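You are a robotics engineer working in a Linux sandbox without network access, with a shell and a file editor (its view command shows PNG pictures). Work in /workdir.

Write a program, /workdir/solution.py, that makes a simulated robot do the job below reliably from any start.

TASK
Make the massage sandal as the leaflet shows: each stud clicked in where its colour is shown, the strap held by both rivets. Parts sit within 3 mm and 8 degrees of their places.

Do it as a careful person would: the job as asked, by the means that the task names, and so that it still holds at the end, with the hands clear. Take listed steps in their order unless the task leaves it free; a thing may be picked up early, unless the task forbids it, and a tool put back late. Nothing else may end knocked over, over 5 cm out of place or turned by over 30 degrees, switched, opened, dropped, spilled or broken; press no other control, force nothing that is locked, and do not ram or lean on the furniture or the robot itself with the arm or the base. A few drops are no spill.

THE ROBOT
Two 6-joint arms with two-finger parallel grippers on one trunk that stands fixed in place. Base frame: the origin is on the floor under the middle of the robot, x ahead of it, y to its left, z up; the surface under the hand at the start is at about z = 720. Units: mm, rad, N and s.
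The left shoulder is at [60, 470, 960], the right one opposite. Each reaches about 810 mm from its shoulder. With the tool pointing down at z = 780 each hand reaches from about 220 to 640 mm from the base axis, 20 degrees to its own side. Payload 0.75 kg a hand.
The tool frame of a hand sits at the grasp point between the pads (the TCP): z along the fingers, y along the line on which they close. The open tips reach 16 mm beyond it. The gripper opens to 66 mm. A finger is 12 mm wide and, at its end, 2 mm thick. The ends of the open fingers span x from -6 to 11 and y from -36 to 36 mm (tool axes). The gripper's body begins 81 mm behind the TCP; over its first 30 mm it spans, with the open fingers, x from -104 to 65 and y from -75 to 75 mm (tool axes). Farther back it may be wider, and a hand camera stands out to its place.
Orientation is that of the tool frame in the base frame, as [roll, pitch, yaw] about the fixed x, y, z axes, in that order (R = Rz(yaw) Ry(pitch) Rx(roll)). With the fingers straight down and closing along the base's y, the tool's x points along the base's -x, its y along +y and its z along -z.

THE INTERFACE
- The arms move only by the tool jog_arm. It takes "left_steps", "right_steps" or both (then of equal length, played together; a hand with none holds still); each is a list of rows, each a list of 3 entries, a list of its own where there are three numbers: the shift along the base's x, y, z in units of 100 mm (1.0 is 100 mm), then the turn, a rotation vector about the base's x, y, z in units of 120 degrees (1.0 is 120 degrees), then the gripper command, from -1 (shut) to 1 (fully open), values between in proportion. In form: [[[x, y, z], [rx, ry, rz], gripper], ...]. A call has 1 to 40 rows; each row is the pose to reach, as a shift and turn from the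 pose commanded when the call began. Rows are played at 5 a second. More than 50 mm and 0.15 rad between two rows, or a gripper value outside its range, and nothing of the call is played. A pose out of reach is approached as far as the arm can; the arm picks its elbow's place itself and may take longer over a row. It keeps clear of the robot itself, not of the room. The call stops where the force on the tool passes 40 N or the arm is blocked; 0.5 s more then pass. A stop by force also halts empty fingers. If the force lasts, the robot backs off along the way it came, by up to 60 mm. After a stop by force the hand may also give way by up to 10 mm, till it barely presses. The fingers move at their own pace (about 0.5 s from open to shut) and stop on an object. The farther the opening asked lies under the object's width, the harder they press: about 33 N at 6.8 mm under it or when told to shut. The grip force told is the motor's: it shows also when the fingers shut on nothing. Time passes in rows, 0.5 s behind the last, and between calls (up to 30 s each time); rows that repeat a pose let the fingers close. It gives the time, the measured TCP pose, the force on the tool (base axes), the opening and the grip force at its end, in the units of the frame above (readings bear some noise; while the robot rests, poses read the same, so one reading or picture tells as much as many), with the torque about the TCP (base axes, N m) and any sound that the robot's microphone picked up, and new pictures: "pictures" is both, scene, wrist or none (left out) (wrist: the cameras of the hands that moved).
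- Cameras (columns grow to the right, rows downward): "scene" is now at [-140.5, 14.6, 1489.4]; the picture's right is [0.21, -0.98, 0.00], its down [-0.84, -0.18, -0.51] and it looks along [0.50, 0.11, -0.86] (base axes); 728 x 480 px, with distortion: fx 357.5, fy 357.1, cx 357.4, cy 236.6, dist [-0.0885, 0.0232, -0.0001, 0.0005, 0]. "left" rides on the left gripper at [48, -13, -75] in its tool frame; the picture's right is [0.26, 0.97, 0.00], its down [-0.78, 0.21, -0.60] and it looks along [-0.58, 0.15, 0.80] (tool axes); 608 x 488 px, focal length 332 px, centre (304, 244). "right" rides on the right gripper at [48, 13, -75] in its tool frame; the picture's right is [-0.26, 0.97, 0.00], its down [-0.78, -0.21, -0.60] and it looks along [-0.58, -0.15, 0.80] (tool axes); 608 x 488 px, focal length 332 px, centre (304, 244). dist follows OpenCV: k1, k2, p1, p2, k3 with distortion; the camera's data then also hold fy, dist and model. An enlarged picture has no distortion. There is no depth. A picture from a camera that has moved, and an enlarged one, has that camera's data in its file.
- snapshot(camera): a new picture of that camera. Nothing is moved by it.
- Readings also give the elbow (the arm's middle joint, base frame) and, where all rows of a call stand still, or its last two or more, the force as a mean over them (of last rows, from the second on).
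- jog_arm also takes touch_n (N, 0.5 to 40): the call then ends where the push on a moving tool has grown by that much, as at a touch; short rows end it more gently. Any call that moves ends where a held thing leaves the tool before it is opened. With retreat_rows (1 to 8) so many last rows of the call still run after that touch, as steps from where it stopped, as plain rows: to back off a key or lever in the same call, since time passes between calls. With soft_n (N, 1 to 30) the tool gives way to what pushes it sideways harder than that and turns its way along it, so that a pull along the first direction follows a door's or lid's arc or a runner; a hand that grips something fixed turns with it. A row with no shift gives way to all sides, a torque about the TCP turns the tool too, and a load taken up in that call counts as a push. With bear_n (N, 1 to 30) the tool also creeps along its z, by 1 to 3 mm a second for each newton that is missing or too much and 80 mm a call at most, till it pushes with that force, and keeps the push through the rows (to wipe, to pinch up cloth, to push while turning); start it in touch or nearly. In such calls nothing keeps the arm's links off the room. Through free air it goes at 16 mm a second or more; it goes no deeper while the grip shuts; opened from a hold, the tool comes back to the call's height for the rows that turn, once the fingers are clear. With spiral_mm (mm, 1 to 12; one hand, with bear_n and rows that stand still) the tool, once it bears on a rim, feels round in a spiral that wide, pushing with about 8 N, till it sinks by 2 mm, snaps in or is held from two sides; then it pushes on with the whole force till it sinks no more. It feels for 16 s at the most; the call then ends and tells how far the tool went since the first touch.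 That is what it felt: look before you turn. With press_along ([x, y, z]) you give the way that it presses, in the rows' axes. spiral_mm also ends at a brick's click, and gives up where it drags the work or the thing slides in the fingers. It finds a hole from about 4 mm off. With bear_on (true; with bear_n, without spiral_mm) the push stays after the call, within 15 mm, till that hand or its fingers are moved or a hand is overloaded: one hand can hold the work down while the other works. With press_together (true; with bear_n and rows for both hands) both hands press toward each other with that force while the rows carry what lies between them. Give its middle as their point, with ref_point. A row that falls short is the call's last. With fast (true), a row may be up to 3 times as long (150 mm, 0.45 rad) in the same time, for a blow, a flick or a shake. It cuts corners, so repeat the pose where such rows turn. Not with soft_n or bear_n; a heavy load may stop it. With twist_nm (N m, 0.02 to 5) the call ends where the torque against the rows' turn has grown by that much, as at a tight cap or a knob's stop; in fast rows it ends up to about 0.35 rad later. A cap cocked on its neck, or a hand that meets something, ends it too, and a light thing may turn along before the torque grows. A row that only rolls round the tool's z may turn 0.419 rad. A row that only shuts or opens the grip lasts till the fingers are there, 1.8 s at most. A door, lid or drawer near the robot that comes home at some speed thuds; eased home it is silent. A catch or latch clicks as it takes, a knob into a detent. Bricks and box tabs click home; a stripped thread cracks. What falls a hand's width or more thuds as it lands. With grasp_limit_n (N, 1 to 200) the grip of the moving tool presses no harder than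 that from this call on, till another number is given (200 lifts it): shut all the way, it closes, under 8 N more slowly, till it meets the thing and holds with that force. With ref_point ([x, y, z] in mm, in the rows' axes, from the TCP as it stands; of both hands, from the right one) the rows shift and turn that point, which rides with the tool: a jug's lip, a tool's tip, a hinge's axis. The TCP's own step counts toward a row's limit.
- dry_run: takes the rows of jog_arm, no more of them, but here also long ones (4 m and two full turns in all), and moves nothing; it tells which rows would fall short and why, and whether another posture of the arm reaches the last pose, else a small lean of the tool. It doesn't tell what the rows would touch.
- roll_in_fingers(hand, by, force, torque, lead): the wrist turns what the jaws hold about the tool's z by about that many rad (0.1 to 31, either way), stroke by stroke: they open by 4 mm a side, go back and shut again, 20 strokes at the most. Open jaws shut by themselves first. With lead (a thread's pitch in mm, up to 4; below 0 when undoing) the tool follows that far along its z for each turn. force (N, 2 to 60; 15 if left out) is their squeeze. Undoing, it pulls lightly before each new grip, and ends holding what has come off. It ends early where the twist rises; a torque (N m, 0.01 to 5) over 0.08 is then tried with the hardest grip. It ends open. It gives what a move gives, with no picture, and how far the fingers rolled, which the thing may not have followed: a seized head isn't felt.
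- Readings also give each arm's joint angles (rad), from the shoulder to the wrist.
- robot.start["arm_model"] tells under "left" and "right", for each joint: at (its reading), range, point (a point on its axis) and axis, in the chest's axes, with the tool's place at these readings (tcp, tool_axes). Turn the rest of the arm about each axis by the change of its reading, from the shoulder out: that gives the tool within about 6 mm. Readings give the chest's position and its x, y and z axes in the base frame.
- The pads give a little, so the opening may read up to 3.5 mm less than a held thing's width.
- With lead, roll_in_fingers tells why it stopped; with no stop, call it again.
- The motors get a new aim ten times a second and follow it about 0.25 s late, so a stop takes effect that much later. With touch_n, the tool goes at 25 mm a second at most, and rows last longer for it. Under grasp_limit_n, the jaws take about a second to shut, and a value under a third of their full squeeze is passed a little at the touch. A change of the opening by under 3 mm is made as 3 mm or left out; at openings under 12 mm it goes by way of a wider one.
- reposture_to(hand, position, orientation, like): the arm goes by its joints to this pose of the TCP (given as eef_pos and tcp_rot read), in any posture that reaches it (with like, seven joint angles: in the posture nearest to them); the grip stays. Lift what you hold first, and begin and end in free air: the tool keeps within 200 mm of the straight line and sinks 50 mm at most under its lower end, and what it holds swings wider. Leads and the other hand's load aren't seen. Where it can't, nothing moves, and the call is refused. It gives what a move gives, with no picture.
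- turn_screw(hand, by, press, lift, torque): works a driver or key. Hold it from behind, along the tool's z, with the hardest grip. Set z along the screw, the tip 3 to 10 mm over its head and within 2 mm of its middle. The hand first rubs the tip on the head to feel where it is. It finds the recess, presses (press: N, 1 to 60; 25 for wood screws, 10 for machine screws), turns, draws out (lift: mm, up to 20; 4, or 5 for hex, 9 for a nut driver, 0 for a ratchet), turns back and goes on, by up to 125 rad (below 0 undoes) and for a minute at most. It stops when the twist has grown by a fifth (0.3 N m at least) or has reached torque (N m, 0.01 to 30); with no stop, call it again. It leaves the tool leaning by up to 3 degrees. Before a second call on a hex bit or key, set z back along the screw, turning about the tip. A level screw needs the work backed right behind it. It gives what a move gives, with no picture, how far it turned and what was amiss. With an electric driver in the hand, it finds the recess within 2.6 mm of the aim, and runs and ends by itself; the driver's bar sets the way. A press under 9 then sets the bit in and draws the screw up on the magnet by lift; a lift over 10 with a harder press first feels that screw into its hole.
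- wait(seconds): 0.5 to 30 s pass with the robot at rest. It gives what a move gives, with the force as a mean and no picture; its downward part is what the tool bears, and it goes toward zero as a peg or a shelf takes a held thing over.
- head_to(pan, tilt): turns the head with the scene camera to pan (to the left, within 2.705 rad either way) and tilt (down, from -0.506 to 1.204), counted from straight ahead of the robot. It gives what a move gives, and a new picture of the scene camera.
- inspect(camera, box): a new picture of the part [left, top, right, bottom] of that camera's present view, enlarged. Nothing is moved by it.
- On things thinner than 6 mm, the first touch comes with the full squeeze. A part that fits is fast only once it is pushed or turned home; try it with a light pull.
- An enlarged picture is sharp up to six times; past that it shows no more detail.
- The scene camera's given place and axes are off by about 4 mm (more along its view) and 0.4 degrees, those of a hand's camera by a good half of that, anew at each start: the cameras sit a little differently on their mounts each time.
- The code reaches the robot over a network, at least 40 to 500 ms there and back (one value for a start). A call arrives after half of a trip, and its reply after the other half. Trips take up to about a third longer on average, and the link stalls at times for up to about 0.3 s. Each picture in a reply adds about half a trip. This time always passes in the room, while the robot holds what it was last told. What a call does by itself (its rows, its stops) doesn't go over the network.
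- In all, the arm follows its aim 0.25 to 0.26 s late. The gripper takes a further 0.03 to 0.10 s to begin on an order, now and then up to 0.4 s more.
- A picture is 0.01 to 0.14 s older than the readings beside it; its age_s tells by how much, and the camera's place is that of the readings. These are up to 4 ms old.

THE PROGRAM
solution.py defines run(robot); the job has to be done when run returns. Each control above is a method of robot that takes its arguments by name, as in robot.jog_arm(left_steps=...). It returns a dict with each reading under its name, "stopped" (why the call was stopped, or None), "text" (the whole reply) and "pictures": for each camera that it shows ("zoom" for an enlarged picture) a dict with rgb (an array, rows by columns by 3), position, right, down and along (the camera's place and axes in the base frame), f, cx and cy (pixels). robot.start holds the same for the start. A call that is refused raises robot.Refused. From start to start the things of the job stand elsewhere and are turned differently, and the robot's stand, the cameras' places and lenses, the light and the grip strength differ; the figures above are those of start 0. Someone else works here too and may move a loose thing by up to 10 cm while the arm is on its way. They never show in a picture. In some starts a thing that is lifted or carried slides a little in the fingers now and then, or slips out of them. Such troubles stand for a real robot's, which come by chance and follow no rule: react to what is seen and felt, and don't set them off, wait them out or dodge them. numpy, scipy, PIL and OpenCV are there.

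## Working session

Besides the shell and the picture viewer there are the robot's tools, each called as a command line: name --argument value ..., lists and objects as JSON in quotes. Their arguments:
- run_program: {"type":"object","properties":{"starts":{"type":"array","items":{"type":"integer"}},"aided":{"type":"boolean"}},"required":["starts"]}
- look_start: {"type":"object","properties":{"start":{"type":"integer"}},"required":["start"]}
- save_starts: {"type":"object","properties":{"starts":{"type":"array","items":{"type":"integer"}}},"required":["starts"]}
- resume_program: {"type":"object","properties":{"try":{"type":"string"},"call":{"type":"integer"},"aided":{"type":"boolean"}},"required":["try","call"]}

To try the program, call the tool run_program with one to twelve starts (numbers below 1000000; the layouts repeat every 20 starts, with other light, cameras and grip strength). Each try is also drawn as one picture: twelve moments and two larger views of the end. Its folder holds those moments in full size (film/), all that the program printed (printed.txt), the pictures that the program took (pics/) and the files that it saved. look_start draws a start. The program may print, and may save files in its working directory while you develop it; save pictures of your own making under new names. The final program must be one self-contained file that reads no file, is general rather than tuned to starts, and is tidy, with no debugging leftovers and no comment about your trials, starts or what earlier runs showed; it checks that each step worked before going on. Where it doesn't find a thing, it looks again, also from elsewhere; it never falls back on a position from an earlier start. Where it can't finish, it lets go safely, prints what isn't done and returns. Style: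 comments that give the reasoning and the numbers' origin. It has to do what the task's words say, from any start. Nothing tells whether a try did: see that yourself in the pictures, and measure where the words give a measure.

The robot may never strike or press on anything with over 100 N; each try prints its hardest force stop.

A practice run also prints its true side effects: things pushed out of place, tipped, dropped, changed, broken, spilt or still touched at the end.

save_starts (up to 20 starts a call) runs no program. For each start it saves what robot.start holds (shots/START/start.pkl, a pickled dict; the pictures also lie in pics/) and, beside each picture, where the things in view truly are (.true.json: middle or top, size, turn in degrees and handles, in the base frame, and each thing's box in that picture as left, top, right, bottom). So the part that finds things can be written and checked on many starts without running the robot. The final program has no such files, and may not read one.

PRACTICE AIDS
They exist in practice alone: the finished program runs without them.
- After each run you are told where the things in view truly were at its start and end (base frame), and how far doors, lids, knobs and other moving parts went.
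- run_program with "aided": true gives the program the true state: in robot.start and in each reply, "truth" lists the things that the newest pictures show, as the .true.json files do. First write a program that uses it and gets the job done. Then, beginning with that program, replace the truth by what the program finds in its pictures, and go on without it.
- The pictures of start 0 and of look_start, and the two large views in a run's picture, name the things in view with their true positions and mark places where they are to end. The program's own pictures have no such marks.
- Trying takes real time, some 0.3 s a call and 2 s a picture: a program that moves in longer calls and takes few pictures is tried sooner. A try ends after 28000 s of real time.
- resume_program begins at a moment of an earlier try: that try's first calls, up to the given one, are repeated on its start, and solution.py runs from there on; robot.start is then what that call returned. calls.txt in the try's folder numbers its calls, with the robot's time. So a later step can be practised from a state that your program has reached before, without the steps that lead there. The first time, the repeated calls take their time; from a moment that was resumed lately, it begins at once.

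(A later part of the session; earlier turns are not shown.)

View /workdir/v/a.png

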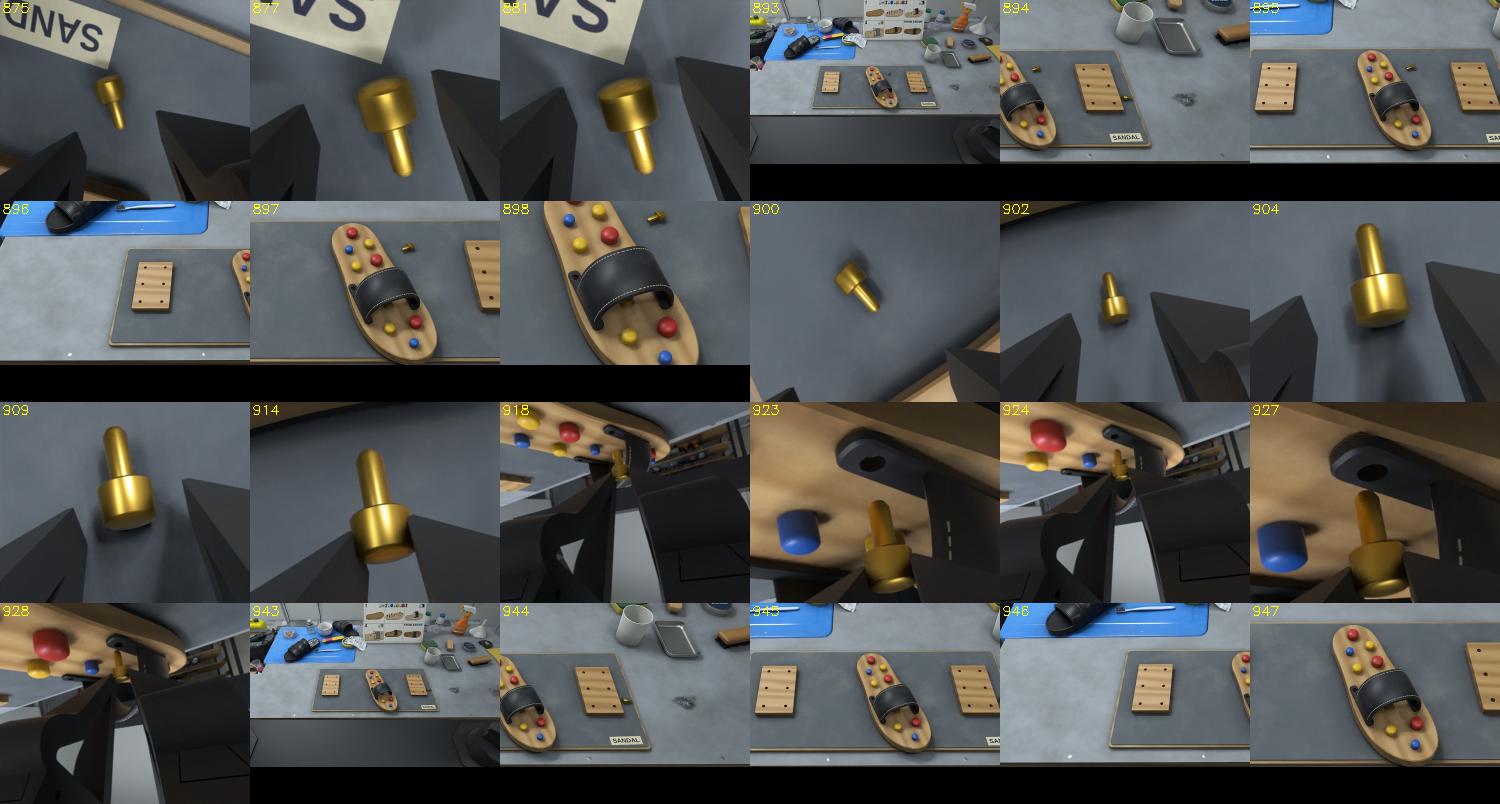

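```bash
cd /workdir && cat src/b_vision.py
```

```text
# ---------------------------------------------------------------- pictures
class View:
    """An undistorted picture and its camera's place in some frame."""

    def __init__(self, picture, position=np.zeros(3), axes=np.eye(3)):
        """Position and axes are those of the wanted frame in the base frame."""
        self.rgb = np.asarray(picture['rgb'], np.float32)
        self.f = float(picture['f'])
        self.centre = np.array([picture['cx'], picture['cy']]) - 0.5   # to pixel middles
        self.size = np.array(self.rgb.shape[1::-1])
        u, _, v = np.linalg.svd(np.array([picture[k] for k in ('right', 'down', 'along')], float).T)
        self.origin, self.axes = axes.T @ (picture['position'] - position), axes.T @ u @ v
        self.masks = {}

    def depth(self, points):
        return (points - self.origin) @ self.axes[:, 2]

    def project(self, points):
        v = (points - self.origin) @ self.axes
        return self.centre + self.f * v[..., :2] / np.maximum(v[..., 2:], 1.0)

    def ray(self, pixel):
        d = (np.asarray(pixel, float) - self.centre) / self.f
        return np.concatenate([d, np.ones(d.shape[:-1] + (1,))], -1) @ self.axes.T

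    def on_level(self, pixel, z):
        d = self.ray(pixel)
        return self.origin + d * (z - self.origin[2]) / d[..., 2:]

    def scale(self, points):
        """Pixels per mm at these points."""
        return self.f / np.maximum(self.depth(points), 1.0)

    def inside(self, pixels, margin=0):
        return np.all((pixels >= margin) & (pixels < self.size - margin), -1)

    def sample(self, pixels, image=None):
        """The picture, or an image of its size, at a table of pixels."""
        return cv2.remap(np.asarray(self.rgb if image is None else image, np.float32), pixels.astype(np.float32),
                         None, cv2.INTER_LINEAR, borderMode=cv2.BORDER_REPLICATE)

    def zoom_box(self, point, width):
        """The part of the picture that is width mm wide round a point; sharp up to six times."""
        half = np.clip(width * self.scale(point) / self.size[0], 1 / 6, 0.98) * self.size / 2
        middle = np.clip(self.project(point), half, self.size - half)
        return np.r_[middle - half, middle + half].astype(int).tolist()

    def mask(self, colour):
        """Pixels of this colour, told by ratios so that shade does not matter.

        With a = log(R/G) and b = log(B/G), grey is at (0, 0), wood on the line
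        b = -1.5 a, yellow and brass near (0.3, -1.2), red at (1.1, -0.1) and blue
        at (-0.5, 0.5). The limits lie about a third of the way to each."""
        if not self.masks:
            logs = np.log(cv2.GaussianBlur(self.rgb, (0, 0), 0.9) + 8)
            a = logs[..., 0] - logs[..., 1] + 0.04      # the board's grey is a little blue
            b = logs[..., 2] - logs[..., 1] - 0.02
            yellow = (-b - 1.6 * a > 0.2) & (b < -0.4) & (a > 0.05)
            self.masks = {'yellow': yellow, 'brass': yellow,
                          'red': (a + 0.66 * b > 0.33) & (a > 0.4),
                          'blue': (b - a > 0.45) & (b > 0.2),
                          'wood': (a > 0.13) & (b < -0.16) & (np.abs(b + 1.5 * a) < 0.22)}
        return self.masks[colour]

    def rims(self, colour, gap):
        """The rims of the patches of this colour, with highlights up to gap pixels wide filled."""
        size = 2 * int(gap / 2 + 0.5) + 1
        mask = cv2.morphologyEx(self.mask(colour).astype(np.uint8), cv2.MORPH_CLOSE,
                                cv2.getStructuringElement(cv2.MORPH_ELLIPSE, (size, size)))
        return [c[:, 0] for c in cv2.findContours(mask, cv2.RETR_EXTERNAL, cv2.CHAIN_APPROX_NONE)[0]]


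class Hull:
    """The silhouette of convex points: its corners and the outward normal of the side after each."""

    def __init__(self, view, points):
        pixels = view.project(points)
        self.order = cv2.convexHull(pixels.astype(np.float32), returnPoints=False)[:, 0]
        self.corners = pixels[self.order]
        self.sides = np.concatenate([self.corners[1:], self.corners[:1]]) - self.corners
        self.normals = self.sides[:, ::-1] * [1, -1] / (norm(self.sides)[:, None] + 1e-9)

    def outside(self, pixels):
        """How far pixels lie outside (inside: below 0)."""
        return (pixels @ self.normals.T - (self.corners * self.normals).sum(1)).max(-1)

    def paint(self, image, corner=0, value=1):
        return cv2.fillConvexPoly(image, np.int32(np.clip(self.corners - corner, -3e4, 3e4) * 16), value, shift=4)


def solve(residuals, start, spread, rounds=12):
    """Robust least squares with a prior: the parameters lie within spread of 0.

    Residuals are in units of their noise; far ones count less (Cauchy weights),
    with a scale that shrinks as the fit settles. Returns parameters and residuals."""
    x = np.array(start, float)
    r = residuals(x)
    for _ in range(rounds if len(r) else 0):
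        jacobian = np.array([(residuals(x + step) - r) / 0.004 for step in np.diag(spread * 0.004)]).T
        weight = 1 / (1 + (r / max(2.0, 2.5 * np.median(np.abs(r)))) ** 2)
        normal = jacobian.T @ (weight[:, None] * jacobian) + np.eye(len(x))
        step = np.linalg.solve(normal, -jacobian.T @ (weight * r) - x / spread)
        step *= min(1.0, 1.5 / (norm(step) + 1e-9))
        x = x + step * spread
        r = residuals(x)
        if norm(step) < 0.003:
            break
    return x, r


def shifted(pose, pivot, x):
    """A pose after a turn by x[3:] about the pivot and a shift by x[:3], both in its own axes."""
    position, axes = pose
    rotation = turn(axes @ x[3:])
    return pivot + axes @ x[:3] + rotation @ (position - pivot), rotation @ axes


# ---------------------------------------------------------------- poses from edges
def outline(view, pieces, pose, hidden):
    """The points of a thing's silhouette that nothing hides.

    Returns them in the thing's frame, their normals in the picture and their pieces' numbers."""
    placed = [piece.at(*pose) for piece in pieces]
    shown = [k for k, points in enumerate(placed)
             if view.depth(points).min() > 10 and view.inside(view.project(points), -100).any()]
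    hulls = {k: Hull(view, placed[k]) for k in shown}
    depths = {k: view.depth(placed[k]).mean() for k in shown}
    covers = [Hull(view, points) for points in hidden]
    found = [(np.zeros((0, 3)), np.zeros((0, 2)), np.zeros(0, int))]
    for k, hull in hulls.items():
        if pieces[k].colour is None:
            continue
        scale, lengths = view.f / depths[k], norm(hull.sides)
        places = np.arange(0, lengths.sum() - 1e-6, max(0.6 * scale, 2))
        side = np.searchsorted(np.cumsum(lengths), places)
        share = 1 - ((np.cumsum(lengths)[side] - places) / (lengths[side] + 1e-9))[:, None]
        corners = pieces[k].points[hull.order]
        points = corners[side] + (np.roll(corners, -1, 0) - corners)[side] * share
        pixels = view.project(pose[0] + points @ pose[1].T)
        clear = view.inside(pixels, 6)
        # A piece of the same colour blots an edge out even from behind.
        others = [hulls[j] for j in shown if j != k and pieces[j].solid
                  and (depths[j] < depths[k] or pieces[j].colour == pieces[k].colour)]
        for cover in covers + others:
            clear[clear] = cover.outside(pixels[clear]) > max(0.5 * scale, 1)
        found.append((points[clear], hull.normals[side[clear]], np.full(clear.sum(), k)))
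    return [np.concatenate(column) for column in zip(*found)]


def nearest_edges(view, pixels, normals, reach, tints):
    """For each pixel the best edge of its tint within reach along its normal, and its strength."""
    steps = np.maximum(0.5, reach / 14)[:, None] * np.arange(-24, 25)
    lines = pixels[:, None] + normals[:, None] * steps[..., None]
    tangents = (normals[:, ::-1] * [1, -1])[:, None] * np.clip(reach / 4, 0.3, 1)[:, None, None]
    colours = sum(view.sample(lines + tangents * shift) for shift in (-3, -1, 1, 3)) / 4
    logs = np.log(colours + 12)
    jump = logs[:, :-6] - logs[:, 6:]
    # In deep shade hue fades, so any step in brightness counts a little as well.
    strength = np.maximum((jump * tints[:, None]).sum(2) + 0.15 * np.abs(jump.mean(2)), 0)
    best = (strength * np.exp(-0.5 * (steps[:, 3:-3] / reach[:, None]) ** 2)).argmax(1)
    rows = np.arange(len(pixels))[:, None]
    window = np.clip(best[:, None] + np.arange(-2, 9), 0, steps.shape[1] - 1)
    colours, steps = colours[rows, window], steps[rows, window]
    rise = np.maximum((np.diff(colours, axis=1) * (colours[:, -1:] - colours[:, :1])).sum(2), 1e-3) ** 2
    offset = ((steps[:, 1:] + steps[:, :-1]) / 2 * rise).sum(1) / rise.sum(1)
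    return pixels + normals * offset[:, None], strength[rows[:, 0], best]


def trace(views, pieces, pose, pivot, spread, hidden=(), reaches=(1.5, 0.8, 0.4, 0.3)):
    """Refines a pose on the pictures' edges, which are sought within reaches (mm) in turn.

    The pose may be off by spread (three shifts, three turns about the pivot). Returns it,
    and for each piece how many points of its outline show and how many lie on an edge."""
    x, tints = np.zeros(6), np.array([TINTS[piece.colour or 'dark'] for piece in pieces])
    shown = good = np.zeros(len(pieces))
    for reach in reaches:
        found, (position, axes) = [], shifted(pose, pivot, x)
        for view in views:
            points, normals, numbers = outline(view, pieces, (position, axes), hidden)
            if len(points):
                placed = position + points @ axes.T
                scale = view.scale(placed)
                edges, strength = nearest_edges(view, view.project(placed), normals,
                                                np.maximum(reach * scale, 1.5), tints[numbers])
                noise = np.maximum(0.12 * scale, 0.5) + 0.08 * reach * scale
                found.append((view, points, normals / noise[:, None], edges, strength > 0.06, numbers))
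        if not found:
            break

        def residuals(x):
            position, axes = shifted(pose, pivot, x)
            return np.concatenate([((view.project(position + points @ axes.T) - edges) * normals).sum(1)[sharp]
                                   for view, points, normals, edges, sharp, _ in found])

        x, r = solve(residuals, x, np.asarray(spread, float), 6)
        sharp, numbers = (np.concatenate([f[k] for f in found]) for k in (4, 5))
        shown = np.bincount(numbers, minlength=len(pieces))
        good = np.bincount(numbers[sharp], np.abs(r) < 1.3, len(pieces))
        for f, part in zip(found, np.split(np.abs(r) < 1.3, np.cumsum([f[4].sum() for f in found]))):  #DEV
            f[0].traced = {**getattr(f[0], 'traced', {}), id(pieces[0]): (f[3][f[4]], part)}  #DEV
    return shifted(pose, pivot, x), shown, good


# ---------------------------------------------------------------- studs in pictures
class Blob:
    """A patch of one colour, with its rim found to a fraction of a pixel."""

    def __init__(self, view, rim, scale, hidden=()):
        self.view, self.scale, self.light = view, scale, view.rgb.max(2)
        self.corner = np.maximum(rim.min(0) - int(12 * scale) - 2, 0)
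        span = np.minimum(rim.max(0) + int(12 * scale) + 2, view.size) - self.corner
        self.patch = cv2.fillPoly(np.zeros(span[::-1], np.uint8), [rim - self.corner], 1)
        self.middle = self.middle_of(self.patch)
        pick = np.arange(0, len(rim), max(1, len(rim) // 90))
        tangent = (np.roll(rim, -3, 0) - np.roll(rim, 3, 0))[pick] + 1e-6
        outward = tangent[:, ::-1] * [-1, 1] / norm(tangent)[:, None]
        # The true edge is where the colour is half way from the inside's to the outside's.
        colours = view.sample(rim[pick, None] + outward[:, None] * np.linspace(-3.5, 3.5, 15)[:, None])
        inner, outer = colours[:, :2].mean(1), colours[:, -2:].mean(1)
        contrast = inner - outer
        contrast -= 0.7 * contrast.mean(1, keepdims=True)       # shading tells less than hue
        share = ((colours - outer[:, None]) * contrast[:, None]).sum(2) / (
            ((inner - outer) * contrast).sum(1, keepdims=True) + 1e-6)
        self.rim = rim[pick] + outward * (np.clip(share, 0, 1).sum(1) * 0.5 - 3.75)[:, None]
        # Where a finger or the picture's edge cuts the patch, its rim is no silhouette.
        self.cut, self.seen = ~view.inside(self.rim, 3), np.ones_like(self.patch)
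        for cover in (Hull(view, points) for points in hidden):
            self.cut |= cover.outside(self.rim) < 0.8 * scale
            cover.paint(self.seen, self.corner, 0)
        self.seen |= self.patch

    def middle_of(self, patch):
        m = cv2.moments(patch, True)
        return np.array([m['m10'], m['m01']]) / max(m['m00'], 1) + self.corner

    def drawn(self, shape, centre, axis):
        patch = np.zeros_like(self.patch)
        for points in shape.at(centre, axis):
            Hull(self.view, points).paint(patch, self.corner)
        return patch & self.seen

    def overlap(self, shape, centre, axis):
        """Common area of patch and silhouette over their joint area."""
        drawn = self.drawn(shape, centre, axis)
        return np.count_nonzero(drawn & self.patch) / np.count_nonzero(drawn | self.patch)

    def misfit(self, shape, centre, axis):
        """Distances in mm from the rim to the shape's silhouette."""
        d = np.minimum(*[Hull(self.view, points).outside(self.rim) for points in shape.at(centre, axis)])
        return np.where(self.cut, np.maximum(d, 0), d) / self.scale

    def align(self, shape, axis, depth, leeway):
        """Where a stud with this axis covers the patch; its size may change depth by leeway mm."""
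        view = self.view
        centre = view.origin + view.ray(self.middle) * depth + axis * shape.height * 0.35
        drawn = self.drawn(shape, centre, axis)
        centre = centre + (view.ray(self.middle) - view.ray(self.middle_of(drawn))) * depth
        farther = depth * (np.sqrt(np.count_nonzero(drawn) / np.count_nonzero(self.patch)) - 1)
        return centre + view.ray(self.middle) * np.clip(farther, -leeway, leeway)

    def fit(self, shape, centre, axis, shift, swing):
        """The pose within shift (mm) and swing (rad) of a rough one whose silhouette fits best."""
        axes, pivot = axes_along(axis), centre - axis * shape.height / 2

        def pose(x):
            tilted = unit(axes @ np.r_[x[3:], 1])
            return pivot + x[:3] + tilted * shape.height / 2, tilted

        x, _ = solve(lambda x: self.misfit(shape, *pose(x)) / max(0.15, 0.5 / self.scale),
                     np.zeros(5), np.array([shift] * 3 + [swing] * 2), 6)
        return pose(x)

    def shading(self, shape, centre, axis):
        """How badly light from above explains the patch's brightness, as a share of its mean.

        This tells a dome from an underside with its stem, which look alike in outline."""
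        view, axes = self.view, axes_along(axis)
        points, normals = centre + shape.skin @ axes.T, shape.normals @ axes.T
        pixels, sight = view.project(points), unit(view.origin - centre)
        head, pin = (Hull(view, p).outside(pixels) for p in shape.at(centre, axis))
        covered = (pin < 0) & ~shape.on_pin if axis @ sight > 0 else (head < 0) & shape.on_pin
        weight = np.maximum(normals @ sight - 0.15, 0) * shape.areas * ~covered * (np.minimum(head, pin) < -0.3 * self.scale)
        light = view.sample(pixels[None], self.light)[0]
        weight *= view.sample(pixels[None] - self.corner, self.seen)[0] > 0.5
        terms = np.c_[np.ones(len(light)), normals[:, 2]]
        factors = np.linalg.lstsq(terms * weight[:, None] ** 0.5, light * weight ** 0.5, rcond=None)[0]
        model = terms @ factors if factors[1] > 0 else np.average(light, weights=weight + 1e-9)
        return np.average(np.abs(light - model), weights=weight + 1e-9) / np.average(light, weights=weight + 1e-9)

    def identify(self, kind, axes, depth, leeway):
        """Tries a stud with these axes, and refines the likeliest of each sort.

        Returns the best one's flaw (about its misfit in mm), centre and axis."""
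        shape, fine, tried = SHAPES[kind], [], []
        rough = [(self.align(shape, axis, depth, leeway), axis) for axis in axes]
        rough = sorted(((self.overlap(shape, *pose), pose) for pose in rough), key=lambda r: -r[0])
        for k, (overlap, (centre, axis)) in enumerate(rough):
            upright = abs(axis[2]) > 0.95
            if overlap > rough[0][0] - 0.12 and (upright or len(tried) < 5) and not any(
                    angle_between(axis, a) < 0.4 for a in tried):
                tried.append(axis)
                pose = self.fit(shape, centre, axis, leeway / 2, 0.04)
                misfit = np.minimum(np.abs(self.misfit(shape, *pose)), 1.5)
                flaw = np.sqrt(np.mean(misfit ** 2)) + 2 * (1 - self.overlap(shape, *pose))
                # Brass mirrors its surroundings, so its shading tells little.
                flaw += self.shading(shape, *pose) * (1 if kind == 'brass' else 5)
                fine.append((flaw, self.align(shape, axis, depth, leeway), axis) if upright else (flaw, *pose))
        return min(fine, key=lambda f: f[0])

    def kind(self, colour):
        """Plastic is evenly bright; brass is dull, with a glint about twice as bright."""
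        light = self.light[tuple((np.argwhere(self.patch) + self.corner[::-1]).T)]
        glints = np.median(light) < 0.62 * np.percentile(light, 97)
        return colour if colour not in ('yellow', 'brass') else 'brass' if glints else 'yellow'

    def on_wood(self):
        """Whether there is wood nearly all round, from 2 to 4 mm off."""
        gap = cv2.distanceTransform(1 - self.patch, cv2.DIST_L2, 3) / self.scale
        ring = np.argwhere((gap > 2) & (gap < 4) & (self.seen > 0)) + self.corner[::-1]
        return len(ring) > 0 and self.view.mask('wood')[tuple(ring.T)].mean() > 0.7


def find_blobs(view, colour, scale, hidden=()):
    """Patches of this colour that are about as large as a stud (90 to 350 mm2) at that scale."""
    return [Blob(view, rim, scale, hidden) for rim in view.rims(colour, 0.8 * scale)
            if 35 < cv2.contourArea(rim) / scale ** 2 < 900]


def resting_axes():
    """How a stud can rest: on its stem, on its dome, on its side, or propped on stem or dome."""
    return [-UP, UP] + [heading(a) * np.cos(slope) + UP * np.sin(slope)
                        for slope, count in ((0, 24), (-0.6, 12), (0.42, 12))
                        for a in np.linspace(0, 2 * np.pi, count, endpoint=False)]


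# ---------------------------------------------------------------- marks on the sole
COLOURS = ('dark', 'red', 'yellow', 'blue')


def find_holes(view, widest):
    """Dark spots with wood all round: column, row and half length in pixels."""
    red = cv2.GaussianBlur(view.rgb[..., 0], (0, 0), 0.6)
    lit = cv2.morphologyEx(red, cv2.MORPH_CLOSE, np.ones((widest, widest), np.uint8))
    wood = view.mask('wood')
    count, labels, stats, _ = cv2.connectedComponentsWithStats((red < 0.55 * lit).astype(np.uint8))
    for k in range(1, count):
        x, y, w, h, area = stats[k]
        if area < 6 or area > widest ** 2 or min(x, y) < 4 or np.any([x + w, y + h] > view.size - 4):
            continue
        part = np.s_[y - 4:y + h + 4, x - 4:x + w + 4]
        core = (labels[part] == k).astype(np.uint8)
        near = cv2.dilate(core, np.ones((5, 5))) > 0
        ring = (cv2.dilate(core, np.ones((9, 9))) > 0) & ~near
        if wood[part][ring].mean() < 0.85:
            continue
        light, dark = 0.85 * np.median(red[part][ring]), 1.25 * np.median(red[part][core > 0])
        weight = (np.clip((light - red[part]) / max(light - dark, 5), 0, 1) * near).ravel()
        pixels = np.mgrid[part][::-1].reshape(2, -1)
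        if weight.sum() < 5:
            continue
        short, long = 2 * np.sqrt(np.abs(np.linalg.eigvalsh(np.cov(pixels, aweights=weight, bias=True))))
        if weight.sum() > 0.75 * np.pi * short * long or short < 2:       # an ellipse is full
            yield (*np.average(pixels, 1, weight), long)


def find_spots(view, widest, hidden=()):
    """Holes and whole stud heads: column, row, radius and colour's number, largest first."""
    spots = [(*spot, 0) for spot in find_holes(view, widest)]
    covers = [Hull(view, points) for points in hidden]
    for number in (1, 2, 3):
        for rim in view.rims(COLOURS[number], 3):
            m = cv2.moments(rim)
            if (m['m00'] > max(50, 0.88 * cv2.contourArea(cv2.convexHull(rim))) and view.inside(rim, 2).all()
                    and all((cover.outside(rim) < 0).mean() < 0.15 for cover in covers)):
                spots.append((m['m10'] / m['m00'], m['m01'] / m['m00'], np.sqrt(m['m00'] / np.pi) + 0.5, number))
    return np.array(sorted(spots, key=lambda s: -s[2])).reshape(-1, 4)


def match_spots(view, spots, marks, pose, pivot, spread):
    """The pose of a pattern of marks (rows of place, radius, colour's number), from a rough one.

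    Each way to pair the largest spots with marks is followed up as a Kalman filter
    would, and the one that explains most spots wins. Returns the pose and the marks seen."""
    spread = np.asarray(spread, float)

    def predict(x):
        position, axes = shifted(pose, pivot, x)
        points = position + marks[:, :3] @ axes.T
        return np.c_[view.project(points), marks[:, 3] * view.scale(points)]

    def linear(x):
        y = predict(x)
        return y, np.stack([(predict(x + d) - y) / 0.002 for d in np.diag(spread * 0.002)], -1)

    # A head is no ball, so its patch tells its middle and size less well than a hole's does.
    noise = 0.5 + spots[:, 2:3] * np.where(spots[:, 3:] > 0, [0.08, 0.08, 0.14], [0.05, 0.05, 0.12])

    def update(x, pairs):
        s, m = np.array(pairs).T
        for _ in range(3):
            y, jacobian = linear(x)
            j = (jacobian[m] / noise[s, :, None]).reshape(-1, 6)
            r = ((spots[s, :3] - y[m]) / noise[s]).ravel()
            covariance = np.linalg.inv(j.T @ j + np.eye(6))
            step = covariance @ (j.T @ r - x / spread)
            x = x + step * spread
            if norm(step) < 0.05:
                break
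        return x, covariance, y + jacobian @ step, jacobian, norm(r - j @ step) ** 2 + norm(x / spread) ** 2

    def distances(k, covariance, y, jacobian):
        s = jacobian @ covariance @ jacobian.transpose(0, 2, 1) + np.diag(noise[k] ** 2)
        d = np.einsum('hi,hij,hj->h', spots[k, :3] - y, np.linalg.pinv(s), spots[k, :3] - y)
        return np.where((marks[:, 4] == spots[k, 3]) & view.inside(y[:, :2], -400), d, np.inf)

    tracks = [(0.0, [], (np.zeros(6), np.eye(6), *linear(np.zeros(6)), 0.0))]
    for k in range(min(len(spots), 28)):
        grown = list(tracks)
        for _, pairs, state in tracks:
            d = distances(k, *state[1:4])
            for m in np.argsort(d)[:3]:
                if d[m] < 16 and m not in [p[1] for p in pairs]:
                    new = update(state[0], pairs + [(k, m)])
                    grown.append((new[4] - 12 * (len(pairs) + 1), pairs + [(k, m)], new))
        grown.sort(key=lambda t: t[0])
        tracks = [t for t in grown[:8] if t[0] < grown[0][0] + 30]
    _, pairs, state = tracks[0]
    return shifted(pose, pivot, state[0]), [m for _, m in pairs]


# ---------------------------------------------------------------- the strap's stitches
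def ridges(view, scale):
    """A mask of bright lines that are under 2 mm wide and stand out from the camera's grain."""
    light = cv2.GaussianBlur(view.rgb[..., :2].mean(2), (0, 0), 0.6) + 10
    kernel = cv2.getStructuringElement(cv2.MORPH_ELLIPSE, (2 * int(1.1 * scale) + 3,) * 2)
    ridge = np.log(light / cv2.morphologyEx(light, cv2.MORPH_OPEN, kernel))
    grain = cv2.medianBlur(np.uint8(np.minimum(ridge, 1) * 255), 31) / 255
    return ((ridge > np.maximum(0.2, 3.5 * grain)) & (ridge > 0.62 * cv2.dilate(ridge, kernel))).astype(np.uint8)


def facing(view, pose):
    """Which stitches face the camera."""
    sight = (view.origin - pose[0]) @ pose[1] - STITCHES
    outward = np.cross(np.gradient(STITCHES, axis=1), (1, 0, -SLOPE))
    return ((sight * outward).sum(2) > 0.3 * norm(sight) * norm(outward)).ravel()


def find_stitches(view, scale):
    """The middles of small ridges that are warmer in colour than what is round them."""
    _, labels, stats, middles = cv2.connectedComponentsWithStats(ridges(view, scale))
    warmth = np.log((view.rgb[..., 0] + 10) / (view.rgb[..., 2] + 10))
    warm = np.bincount(labels.ravel(), (warmth - cv2.GaussianBlur(warmth, (0, 0), 1.5 * scale)).ravel()) > 0
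    return middles[warm & (stats[:, 4] > 0.2 * scale ** 2) & (stats[:, 4] < 11 * scale ** 2)]


def match_stitches(view, pose, spread, hidden):
    """The strap's pose from a rough one, and by how much the stitches found outweigh those missed.

    It first lays the seams over the stitches. A fit that is some stitches off along
    the seams looks nearly as good, so these are all tried."""
    spread, pivot = np.asarray(spread, float), pose[0] + pose[1] @ STRAP_MIDDLE
    scale, covers = view.scale(pivot), [Hull(view, points) for points in hidden]
    spots, marks = find_stitches(view, scale), STITCHES.reshape(-1, 3)
    along = np.gradient(STITCHES, axis=1).reshape(-1, 3)
    if len(spots) < 8:
        return pose, 0

    def project(x, points=marks):
        position, axes = shifted(pose, pivot, x)
        return view.project(position + points @ axes.T)

    def distances(x):
        """From each spot to each stitch that should show, in mm; and these stitches' numbers."""
        pixels = project(x)
        clear = facing(view, shifted(pose, pivot, x)) & view.inside(pixels, 4)
        for cover in covers:
            clear &= cover.outside(pixels) > 2 * scale
        return norm(spots[:, None] - pixels[clear]) / scale, np.flatnonzero(clear)

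    def fit(x, reach, slide=None):
        d, numbers = distances(x)
        near = d.min(1, initial=np.inf) < reach
        if near.sum() < 8:
            return x
        found, numbers = spots[near], numbers[d.argmin(1)[near]]
        if slide is None:
            across = (project(x, marks + along) - project(x))[numbers, ::-1] * [1, -1]
            across /= norm(across)[:, None] * reach * scale / 4
            return solve(lambda x: ((project(x)[numbers] - found) * across).sum(1), x, spread, 4)[0]
        numbers = numbers // 40 * 40 + np.clip(numbers % 40 + slide, 0, 39)
        return solve(lambda x: (project(x)[numbers] - found).ravel() / (0.12 * scale), x, spread, 6)[0]

    def score(x):
        misses = distances(x)[0].min(0)
        return (1.5 * np.exp(-0.5 * (misses / 0.3) ** 2) - 0.5).sum()

    # Every pair of a spot and a stitch votes for a shift of the picture.
    votes = (spots[:, None] - project(np.zeros(6))[distances(np.zeros(6))[1]]).reshape(-1, 2) / scale
    reach = int(3.5 * spread[:3].max())
    tally = np.histogram2d(*votes.T, 2 * reach + 1, [(-reach - 0.5, reach + 0.5)] * 2)[0]
    shift = np.array(np.unravel_index(cv2.GaussianBlur(tally, (0, 0), 1.5).argmax(), tally.shape)) - reach
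    x = np.r_[view.axes[:, :2] @ shift @ pose[1], 0, 0, 0]
    for reach in (6, 4, 2.5, 2):
        x = fit(x, reach)
    x = max((fit(fit(fit(x, 2, slide), 1.2, 0), 0.7, 0) for slide in range(-4, 5)), key=score)
    view.traced = {**getattr(view, 'traced', {}), 1: (project(x)[distances(x)[1]], distances(x)[0].min(0) < 0.4)}  #DEV
    return shifted(pose, pivot, x), score(x)
```

```bash
cd /workdir && cat src/c_arm.py; sed -n 258,284p src/f_skills.py
```

```text
# ---------------------------------------------------------------- the arm
# Link lengths and joint ranges are those of robot.start['arm_model']. The left arm
# mirrors the right one. Joints: waist, shoulder, elbow, forearm roll, wrist, hand roll.
UPPER_ARM, FOREARM, HAND, CRANK = 305.9, 300.0, 199.8, 0.1974
# The ranges less a margin for sag. The wrist stays bent one way, because near
# straight the two rolls line up and the arm cannot follow a pose.
LOWEST = np.array([-2.9, -1.7, 0.55, -2.85, 0.38, -2.9])
HIGHEST = np.array([2.9, 1.17, 3.0, 2.85, 2.1, 2.9])
# A joint yields to a load with this stiffness (N m per rad). This, its sag and its
# friction show in how the readings differ from the command.
STIFFNESS = np.array([500.0, 130.0, 1600.0, 55.0, 100.0, 20.0])
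TIP = np.array([2.8, 0.0, 16.0])        # middle of the fingers' ends in the tool frame
TIP_HALF = 4.6                          # half of their width there
FULL_OPENING = 66.0
STILL = (np.zeros(3), np.zeros(3))      # a row that holds the pose


def sag(q):
    """How far the arm's own weight turns each joint off its aim (rad): lever over stiffness."""
    s, c = np.sin(q[1] + q[2]), np.cos(q[1] + q[2])
    return np.array([0, 0.025 * np.sin(q[1] + CRANK) + 0.008 * s, 0.007 * s, -0.008 * s * np.sin(q[3]) * np.sin(q[4]),
                     0.008 * (c * np.sin(q[4]) + s * np.cos(q[3]) * np.cos(q[4])), 0])


def friction_band(q):
    """By how much a joint's aim has to lead before it follows (rad). The shoulder's grows with its load."""
    return np.array([0.0018, 0.010 + 0.36 * abs(sag(q)[1]), 0.0058, 0.001, 0.001, 0.001])


def finger_section(z):
    """A finger is a wedge: its least x, greatest x and thickness at this z of the tool frame."""
    share = min((16 - z) / 61, 1.15)
    return -1.8 - 22.2 * share, 7.4 + 19.6 * share, 2 + 26 * share


def finger_hull(side, opening):
    """Its inner face recedes by a tenth of the distance from the tip."""
    return np.concatenate([box((low, high), side * (opening / 2 + np.array([0.1 * (16 - z), thick])), (z,))
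                           for z in (16, -45) for low, high, thick in [finger_section(z)]])


@functools.lru_cache(None)
def hand_points(side, opening):
    """Points on the hand's lower surface in the tool frame, and their distance from the tips."""
    points = []
    for z in (16.5, 13, 9, 5, 0, -5, -11, -17, -25, -35, -45, -58, -70):
        low, high, thick = finger_section(z)
        ys = opening / 2 + np.linspace(0, thick, int(thick / 10) + 2)
        points.append(box(np.linspace(low, high, int((high - low) / 12) + 2), np.r_[ys, -ys], (z,)))
    points += [box(np.linspace(-20, 27, 4), np.linspace(-75, 75, 11), (-81,)),              # the rail
               box((35, 50, 65), np.linspace(-18, 18, 4) - 13 * side, (-81, -95, -110)),    # the camera
               box((-104, -85, -65, -45), (-21, -7, 7, 21), (-94,)),                        # its counterpart
               box((-113,), (-21, -7, 7, 21), (-120,))]
    points = np.concatenate(points)
    return points, norm((points - TIP)[:, ::2])


# The robot keeps this clear of itself: the hand with open fingers, and the wrist.
HAND_HULL = np.r_[hand_points(0, FULL_OPENING)[0], box((-38, 38), (-28, 28), range(-205, -120, 20))]


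class Link:
    """The robot and its newest reply."""

    def __init__(self, robot):
        self.robot, self.last, self.clicks = robot, dict(robot.start), 0

    def call(self, control, **arguments):
        CALLS[0] += 1  #DEV
        try:
            reply = getattr(self.robot, control)(**arguments)
        except self.robot.Refused as refusal:
            raise Failed('%s was refused: %s' % (control, refusal)) from None
        # A picture of an earlier moment must not pass for a new one.
        self.last = {**self.last, 'pictures': {}, 'stopped': None, **reply}
        # A part snaps as it clicks in, and pops if it comes out again.
        self.clicks += sum(line.count('snap') - line.count('pop') for line in reply['text'].splitlines() if 'heard' in line)
        if 'heard' in reply['text']: log('    HEARD', [l for l in reply['text'].splitlines() if 'heard' in l])  #DEV
        return reply


class Arm:
    """One arm: its kinematics, its camera, and moves that allow for joint friction.

    The readings are off by millimetres and degrees. Whenever the hand camera sees a
    thing of known pose, offset and twist are set so that poses agree with that thing."""

    def __init__(self, link, name):
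        self.link, self.name = link, name
        self.side = 1 if name == 'left' else -1
        self.shoulder = np.array(link.last['arm_model'][name]['point'][1]) + link.last['chest position']
        self.opening = FULL_OPENING
        self.lead = np.zeros(6)         # where in its friction band each joint is
        self.mount = np.zeros(3)        # how far the camera sits off its given place
        self.offset, self.twist, self.offsets = np.zeros(3), np.eye(3), [np.zeros(3)]
        self.lens = None                # a view in the tool frame, to aim enlarged pictures by
        self.kind = self.load = None    # what it holds, and that thing's pose in the tool frame
        self.width = 0.0                # the opening that the grip settled at
        self.tries = 0                  # to set in what it holds
        self.parked = self.calibrated = False

    # -------------------------------------------------------- kinematics
    def read(self, what):
        return self.link.last[self.name + '_' + what]

    def reading(self):
        return np.array(self.read('eef_pos')), Rotation.from_euler('xyz', self.read('tcp_rot')).as_matrix()

    def pose(self):
        position, axes = self.reading()
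        return position - self.offset, self.twist @ axes

    def forward(self, q):
        waist = rz(-self.side * q[0])
        forearm = waist @ ry(q[1] + q[2])
        axes = forearm @ rz(-self.side * q[3]) @ ry(q[4]) @ rz(-self.side * q[5])
        return (self.shoulder + UPPER_ARM * (waist @ ry(q[1] + CRANK))[:, 2]
                + FOREARM * forearm[:, 2] + HAND * axes[:, 2]), axes

    def inverse(self, position, axes):
        wrist = position - HAND * axes[:, 2] - self.shoulder
        cosine = (wrist @ wrist - UPPER_ARM ** 2 - FOREARM ** 2) / (2 * UPPER_ARM * FOREARM)
        bend, azimuth = np.arccos(min(max(cosine, -1), 1)), azimuth_of(wrist)
        upper = (np.arctan2(np.hypot(*wrist[:2]), wrist[2])
                 - np.arctan2(FOREARM * np.sin(bend), UPPER_ARM + FOREARM * np.cos(bend)))
        m = (rz(azimuth) @ ry(upper + bend)).T @ axes
        return np.array([-self.side * azimuth, upper - CRANK, bend + CRANK,
                         -self.side * np.arctan2(m[1, 2], m[0, 2]), np.arctan2(np.hypot(*m[:2, 2]), m[2, 2]),
                         -self.side * np.arctan2(m[2, 1], -m[2, 0])])

    def joints(self):
        return self.inverse(*self.reading())

    def joints_for(self, position, axes):
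        return self.inverse(position + self.offset, self.twist.T @ axes)

    def slack(self, position, axes):
        """How far (rad) the joints stay inside their ranges at this pose."""
        q = self.joints_for(position, axes)
        return min((q - LOWEST).min(), (HIGHEST - q).min())

    def bulk(self, opening):
        """Points of the hand and of what it holds, in the tool frame."""
        return np.concatenate([hand_points(self.side, round(opening))[0]]
                              + [piece.at(*self.load)[::3] for piece in pieces_of(self.kind)])

    def meets_plinth(self, q, margin):
        """Whether the hand is within margin (mm) of the plinth at these joint angles."""
        position, axes = self.forward(q)
        points = position + HAND_HULL @ axes.T
        return np.any((points[:, 0] < PLINTH_FRONT + margin) & (points[:, 2] < PLINTH_TOP + margin))

    def correct(self, seen, true, rotation=np.eye(3)):
        """Makes a point that was seen at one place be at the other, and turns the tool's pose."""
        position = self.pose()[0]
        offset = self.offset + position + rotation @ (seen - position) - true
        if norm(offset - np.median(self.offsets, 0)) > 32:
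            raise Failed('it is not where it was')
        self.offset, self.twist = offset, rotation @ self.twist

    def forget_correction(self):
        """A correction holds for one posture. Its usual part, the scene camera's error, stays."""
        if norm(self.offset - np.median(self.offsets, 0)) > 0:
            self.offsets.append(self.offset)
        self.offset, self.twist = np.median(self.offsets, 0), np.eye(3)

    # -------------------------------------------------------- moves
    def jog(self, rows, pictures='none', **options):
        """Plays rows of (shift, turn) from the pose commanded so far. Returns why it stopped, if so."""
        grip = float(np.clip(2 * self.opening / FULL_OPENING - 1, -1, 1))
        steps = [[(shift / 100).tolist(), (rotation / (2 * np.pi / 3)).tolist(), grip] for shift, rotation in rows]
        self.parked = False
        stopped = self.link.call('jog_arm', pictures=pictures, **{self.name + '_steps': steps}, **options)['stopped']
        if stopped or 'spiral_mm' in options:       # these leave the aim at the pose reached
            band = friction_band(self.joints())
            self.lead = np.clip(sag(self.joints()), -band, band)
        if stopped: log('    STOPPED', stopped[:200])  #DEV
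        if 'short' in self.link.last['text']: log('    SHORT', [l for l in self.link.last['text'].splitlines() if 'short' in l])  #DEV
        if self.kind and self.read('grip_width') < self.width * 0.6:
            self.kind = None
            raise Failed('it slipped out of the %s hand' % self.name)
        return stopped

    def play(self, aims, pace=35.0, hold=1, **options):
        """Moves the command along these joint angles, at most pace mm and 0.13 rad a row."""
        poses = [self.forward(aims[0])]
        for a, b in zip(aims, aims[1:]):
            count = 1
            while True:
                part = [self.forward(a + (b - a) * k / count) for k in range(count + 1)]
                longest = max(max(norm(p[0] - n[0]) / pace, norm(turn_vector(n[1] @ p[1].T)) / 0.13)
                              for p, n in zip(part, part[1:]))
                if longest <= 1:
                    break
                count = max(count + 1, int(count * longest))
            poses += part[1:]
        poses += poses[-1:] * hold
        for k in range(0, len(poses) - 1, 40):
            origin, axes = poses[k]
            stopped = self.jog([(p - origin, turn_vector(a @ axes.T)) for p, a in poses[k + 1:k + 41]],
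                               **(options if k + 41 >= len(poses) else dict(options, pictures='none')))
            if stopped:
                return stopped

    def aim(self):
        """The joint angles that are commanded now."""
        return self.joints() - sag(self.joints()) + self.lead

    def follow(self, path, **options):
        """Goes through these joint angles; a joint that reverses is given its friction band twice."""
        start = self.joints()
        aims, lead, last = [self.aim()], self.lead, start
        for q in path:
            moved = np.abs(q - last) > np.minimum(0.2 * friction_band(q), 0.0015)
            lead, last = np.where(moved, np.sign(q - last) * friction_band(q), lead), np.where(moved, q, last)
            if len(aims) == 1:      # the bands come first, so that all joints set out together
                aims.append(start - sag(start) + lead)
            aims.append(q - sag(q) + lead)
        # The motors ignore an aim within about 1 mm of their last. A slight roll to and fro renews it.
        stopped = self.play(aims + [aims[-1] + np.eye(6)[5] * 0.03, aims[-1]], **options)
        end = self.joints()
        JLOG.write(json.dumps([self.name, CALLS[0], options.get('pace', 35), len(path)] + [np.round(x, 5).tolist() for x in (start, path[-1] - start, aims[-1] - aims[0], end - start, self.lead, self.read('force'), self.read('torque'), self.read('joint angles'))]) + '\n'); JLOG.flush()  #DEV
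        if stopped:
            raise Failed('the %s arm was stopped: %s' % (self.name, stopped[:90]))
        stuck = np.clip(aims[-1] + sag(end) - end, -friction_band(end), friction_band(end))
        self.lead = np.where((np.abs(end - start) > 0.004) | (len(path) > 1), lead, stuck)

    def line(self, position, axes=None, **options):
        """Goes straight to a pose."""
        here, now = self.pose()
        swing = np.zeros(3) if axes is None else turn_vector(axes @ now.T)
        count = int(max(norm(position - here) / 30, norm(swing) / 0.12)) + 1
        path = np.array([self.joints_for(here + (position - here) * k / count, turn(swing * k / count) @ now)
                         for k in range(count + 1)])
        if (np.any(path[1:] < np.minimum(LOWEST - 0.2, path[0] - 0.01)) or np.any(path[1:] > HIGHEST + 0.2)
                or np.abs(np.diff(path, axis=0)).max() > 1):
            log('    cannot', path[0], path[-1])  #DEV
            raise Failed('the %s arm cannot go that way' % self.name)
        self.follow(path[1:], **options)

    def place_of(self, point):
        """Where a point of the tool frame is."""
        position, axes = self.pose()
        return position + axes @ point

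    def blocked(self):
        """Friction alone reads as up to 15 N. More than that is something under the hand."""
        return self.read('force')[2] > 15

    def let_off(self):
        self.jog([(UP * 3, np.zeros(3))] * 2)

    def bring(self, point, target, axes, tolerance, **options):
        """Brings a point of the tool frame to the target, in as many moves as friction makes needed."""
        self.line(target - axes @ point, axes, **options)
        for _ in range(3):
            miss = target - self.place_of(point)
            log('      miss', miss, self.read('force'))  #DEV
            if norm(miss * (1, 1, 0.6)) < tolerance:
                break
            if self.blocked() and miss[2] < 0:
                self.let_off()
                break
            self.line(self.pose()[0] + miss, **options)

    def ease(self, point, target, axes=None):
        """Takes a point of the tool frame a few mm down or sideways, exactly as seen from above.

        Shoulder and elbow miss by millimetres when they reverse, so they do not. The
        wrist makes up for them, at the cost of a little height and lean."""
        q, now = self.joints(), self.pose()[1]
        (position, read), *nudged = [self.forward(q + d) for d in np.r_[np.zeros((1, 6)), np.eye(6) * 1e-4]]
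        jacobian = np.array([np.r_[p - position + (a - read) @ point, turn_vector(a @ read.T)] for p, a in nudged]).T / 1e-4
        wanted = np.r_[target - self.place_of(point), np.zeros(3) if axes is None else turn_vector(axes @ now.T)]
        # How much error is borne in place (mm) and turn (rad), and how readily each joint is moved.
        errors, moves = np.array([0.1, 0.1, 0.4, 0.015, 0.015, 0.005]), np.array([0.003, 0.05, 0.02, 0.02, 0.02, 0.05])
        least, most = np.full(6, -np.inf), np.full(6, np.inf)
        least[1] = (least if self.lead[2] > 0 else most)[2] = 0
        step = lsq_linear(np.r_[jacobian / errors[:, None], np.diag(1 / moves)], np.r_[wanted / errors, np.zeros(6)],
                          (least, most)).x
        self.follow([q + step], pace=4)
        log('      ease', self.place_of(point) - target, step * 1000, self.read('force'))  #DEV

    def rise(self, height):
        """Goes straight up; where the joints cannot do that, the shoulder alone lifts the arm."""
        position, axes = self.pose()
        if self.slack(position + UP * height, axes) > -0.15:
            self.line(position + UP * height, pace=20)
        else:
            self.follow([self.joints() - np.eye(6)[1] * height / norm((position - self.shoulder)[:2])], pace=20)

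    def set_opening(self, opening, **options):
        self.opening = opening
        self.jog([STILL] * 2, **options)

    def shut(self):
        """Squeezed hard at once, a part that is badly caught would shoot off like a pip."""
        for force in (3, 10, 200):
            self.set_opening(0, grasp_limit_n=force)
            log('      squeeze', force, self.read('grip_width'))  #DEV
        self.width = self.read('grip_width')

    def let_go(self, gap):
        """Opens by this much on each side."""
        self.kind = None
        self.set_opening(min(self.read('grip_width') + 2 + 2 * gap, FULL_OPENING))

    def bear(self, force, seconds):
        """Creeps down till it bears with this force."""
        self.jog([STILL] * int(5 * seconds), bear_n=force, press_along=[0, 0, -1])
        self.lead[1] = friction_band(self.joints())[1]

    def give_way(self):
        self.jog([STILL] * 10, soft_n=2)

    def feel(self):
        """Feels round for a hole with what it holds, and lets that sink in."""
        self.jog([STILL] * 5, bear_n=8, spiral_mm=3, press_along=[0, 0, -1])

    def press(self, force):
        """Pushes down till it hears a click or reads this force, and lets off again.

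        A command that just lies lower would also push outward, nearly as hard, because
        the shoulder is soft and the elbow stiff. So each joint's aim is led by just
        the torque that an upright force needs."""
        start, clicks, top = self.aim(), self.link.clicks, self.pose()[0][2]
        levers = np.array([self.forward(start + d)[0][2] - self.forward(start)[0][2] for d in np.eye(6) * 1e-4]) * 10
        asked = 0.0
        while asked < 2 * force and self.link.clicks == clicks and self.pose()[0][2] > top - 25:
            more = min(7.0, force - self.read('force')[2])
            if more < 1.5 or self.meets_plinth(start - levers / STIFFNESS * (asked + more), 3):
                break
            if self.play([start - levers / STIFFNESS * n for n in (asked, asked + more)], pace=3):
                return      # the robot has let off by itself
            asked += more
            state(self, 'press %.0f' % asked)  #DEV
        self.play([start - levers / STIFFNESS * n for n in (asked, 0)], pace=8)
        state(self, 'let off')  #DEV

    # -------------------------------------------------------- the camera
    def view(self, picture):
        view = View(picture, *self.reading())
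        view.mounted = view.origin + self.mount, view.axes
        return self.carried(view)

    def carried(self, view):
        """Puts a view of this hand's camera where the hand is now taken to be."""
        view.origin, view.axes = self.place_of(view.mounted[0]), self.pose()[1] @ view.mounted[1]
        return view

    def look(self):
        pictures = self.link.last['pictures']
        if self.name not in pictures:
            pictures = self.link.call('snapshot', camera=self.name)['pictures']
        return self.view(pictures[self.name])

    def look_at(self, point, width):
        """An enlarged view that is width mm wide round a point."""
        position, axes = self.pose()
        part = self.lens.zoom_box(axes.T @ (point - position) - self.mount, width)
        return self.view(self.link.call('inspect', camera=self.name, box=part)['pictures']['zoom'])

    def fingers(self, sides=(-1, 1)):
        position, axes = self.pose()
        return [position + finger_hull(side, self.read('grip_width')) @ axes.T for side in sides]

    def held(self):
        """The pose of what it holds."""
        return self.place_of(self.load[0]), self.pose()[1] @ self.load[1]

    def set_held(self, pose):
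        position, axes = self.pose()
        self.load = axes.T @ (pose[0] - position), axes.T @ pose[1]

    def calibrate(self):
        """Finds how the camera sits on its mount from three edges of each open fingertip."""
        view = self.lens = View(self.link.call('snapshot', camera=self.name)['pictures'][self.name], *self.reading())
        y = self.read('grip_width') / 2
        edges = np.array([[(x, s * (y + d), z) for x, d, z in edge] for s in (-1, 1) for edge in (
            ((7.37, 3.76, 15.92), (9.77, 9.16, 3.92)), ((-1.83, 0, 15.92), (7.37, 0, 15.92)),
            ((-1.83, 0, 15.92), (-7.38, 1.65, 0.92)))])
        inside = np.array([(TIP[0], s * (y + 2), 5) for s in (-1, 1) for _ in range(3)])
        light = np.log(cv2.GaussianBlur(view.rgb.mean(2), (0, 0), 0.7) + 25)

        def lines(shift):
            ends = view.project(edges - shift)
            outward = (ends[:, 1] - ends[:, 0])[:, ::-1] * [1, -1]
            outward *= np.sign((outward * (ends.mean(1) - view.project(inside - shift))).sum(1))[:, None]
            return ends, outward / norm(outward)[:, None]

        shift = np.zeros(3)
        for reach in (22, 12, 6, 3):
            ends, outward = lines(shift)
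            along = ends[:, :1] + (ends[:, 1:] - ends[:, :1]) * np.linspace(0.15, 0.9, 10)[:, None]
            steps = np.arange(-reach, reach, 0.25)
            pixels = along[:, :, None] + outward[:, None, None] * steps[:, None]
            rise = np.gradient(view.sample(pixels.reshape(60, -1, 2), light), axis=1)
            rise = cv2.blur(rise, (5, 1)).reshape(6, 10, -1)
            found = along + outward[:, None] * steps[rise.argmax(2)][..., None]
            clear = rise.max(2) > 0.015
            if clear.sum() < 30:
                return False

            def residuals(x):
                ends, outward = lines(x)
                return ((found - ends[:, :1]) * outward[:, None]).sum(2)[clear] / 0.4

            shift, r = solve(residuals, shift, np.full(3, 2.5))
        log('calibrate', self.name, shift, (np.abs(r) < 2).sum())  #DEV
        if (np.abs(r) < 2).sum() < 42:
            return False
        self.mount = shift
        return True
        # The pads give, so the opening reads up to 3.5 mm less than the part is wide.
        if not -4 < arm.width - grasp.width < 1.5:
            raise Failed('the fingers missed a %s part' % part.kind)

    def pick(self, part, grasp):
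        arm = grasp.arm
        try:
            self.grip(part, grasp, self.planner(part))
        except Failed:
            self.world.missed.append((part.centre - grasp.axes @ grasp.point, grasp.axes))
            raise
        finally:
            self.world.parts.remove(part)       # whatever came of it, it may have moved
        arm.kind, arm.tries, self.picked = part.kind, 0, part
        level = arm.pose()[0][2]
        for _ in range(3):
            arm.rise(45)
            if arm.pose()[0][2] > level + 20:
                break
            arm.give_way()      # pushed sideways, a stem jams in the rack
            state(arm, 'JAMMED')  #DEV
        if held_to_set_in(arm):
            self.sight_held(arm)

    def lay(self, arm, position, axes):
        """Lays the part in the hand down on the board."""
        self.travel(arm, position + UP * 45, axes, self.planner())
```

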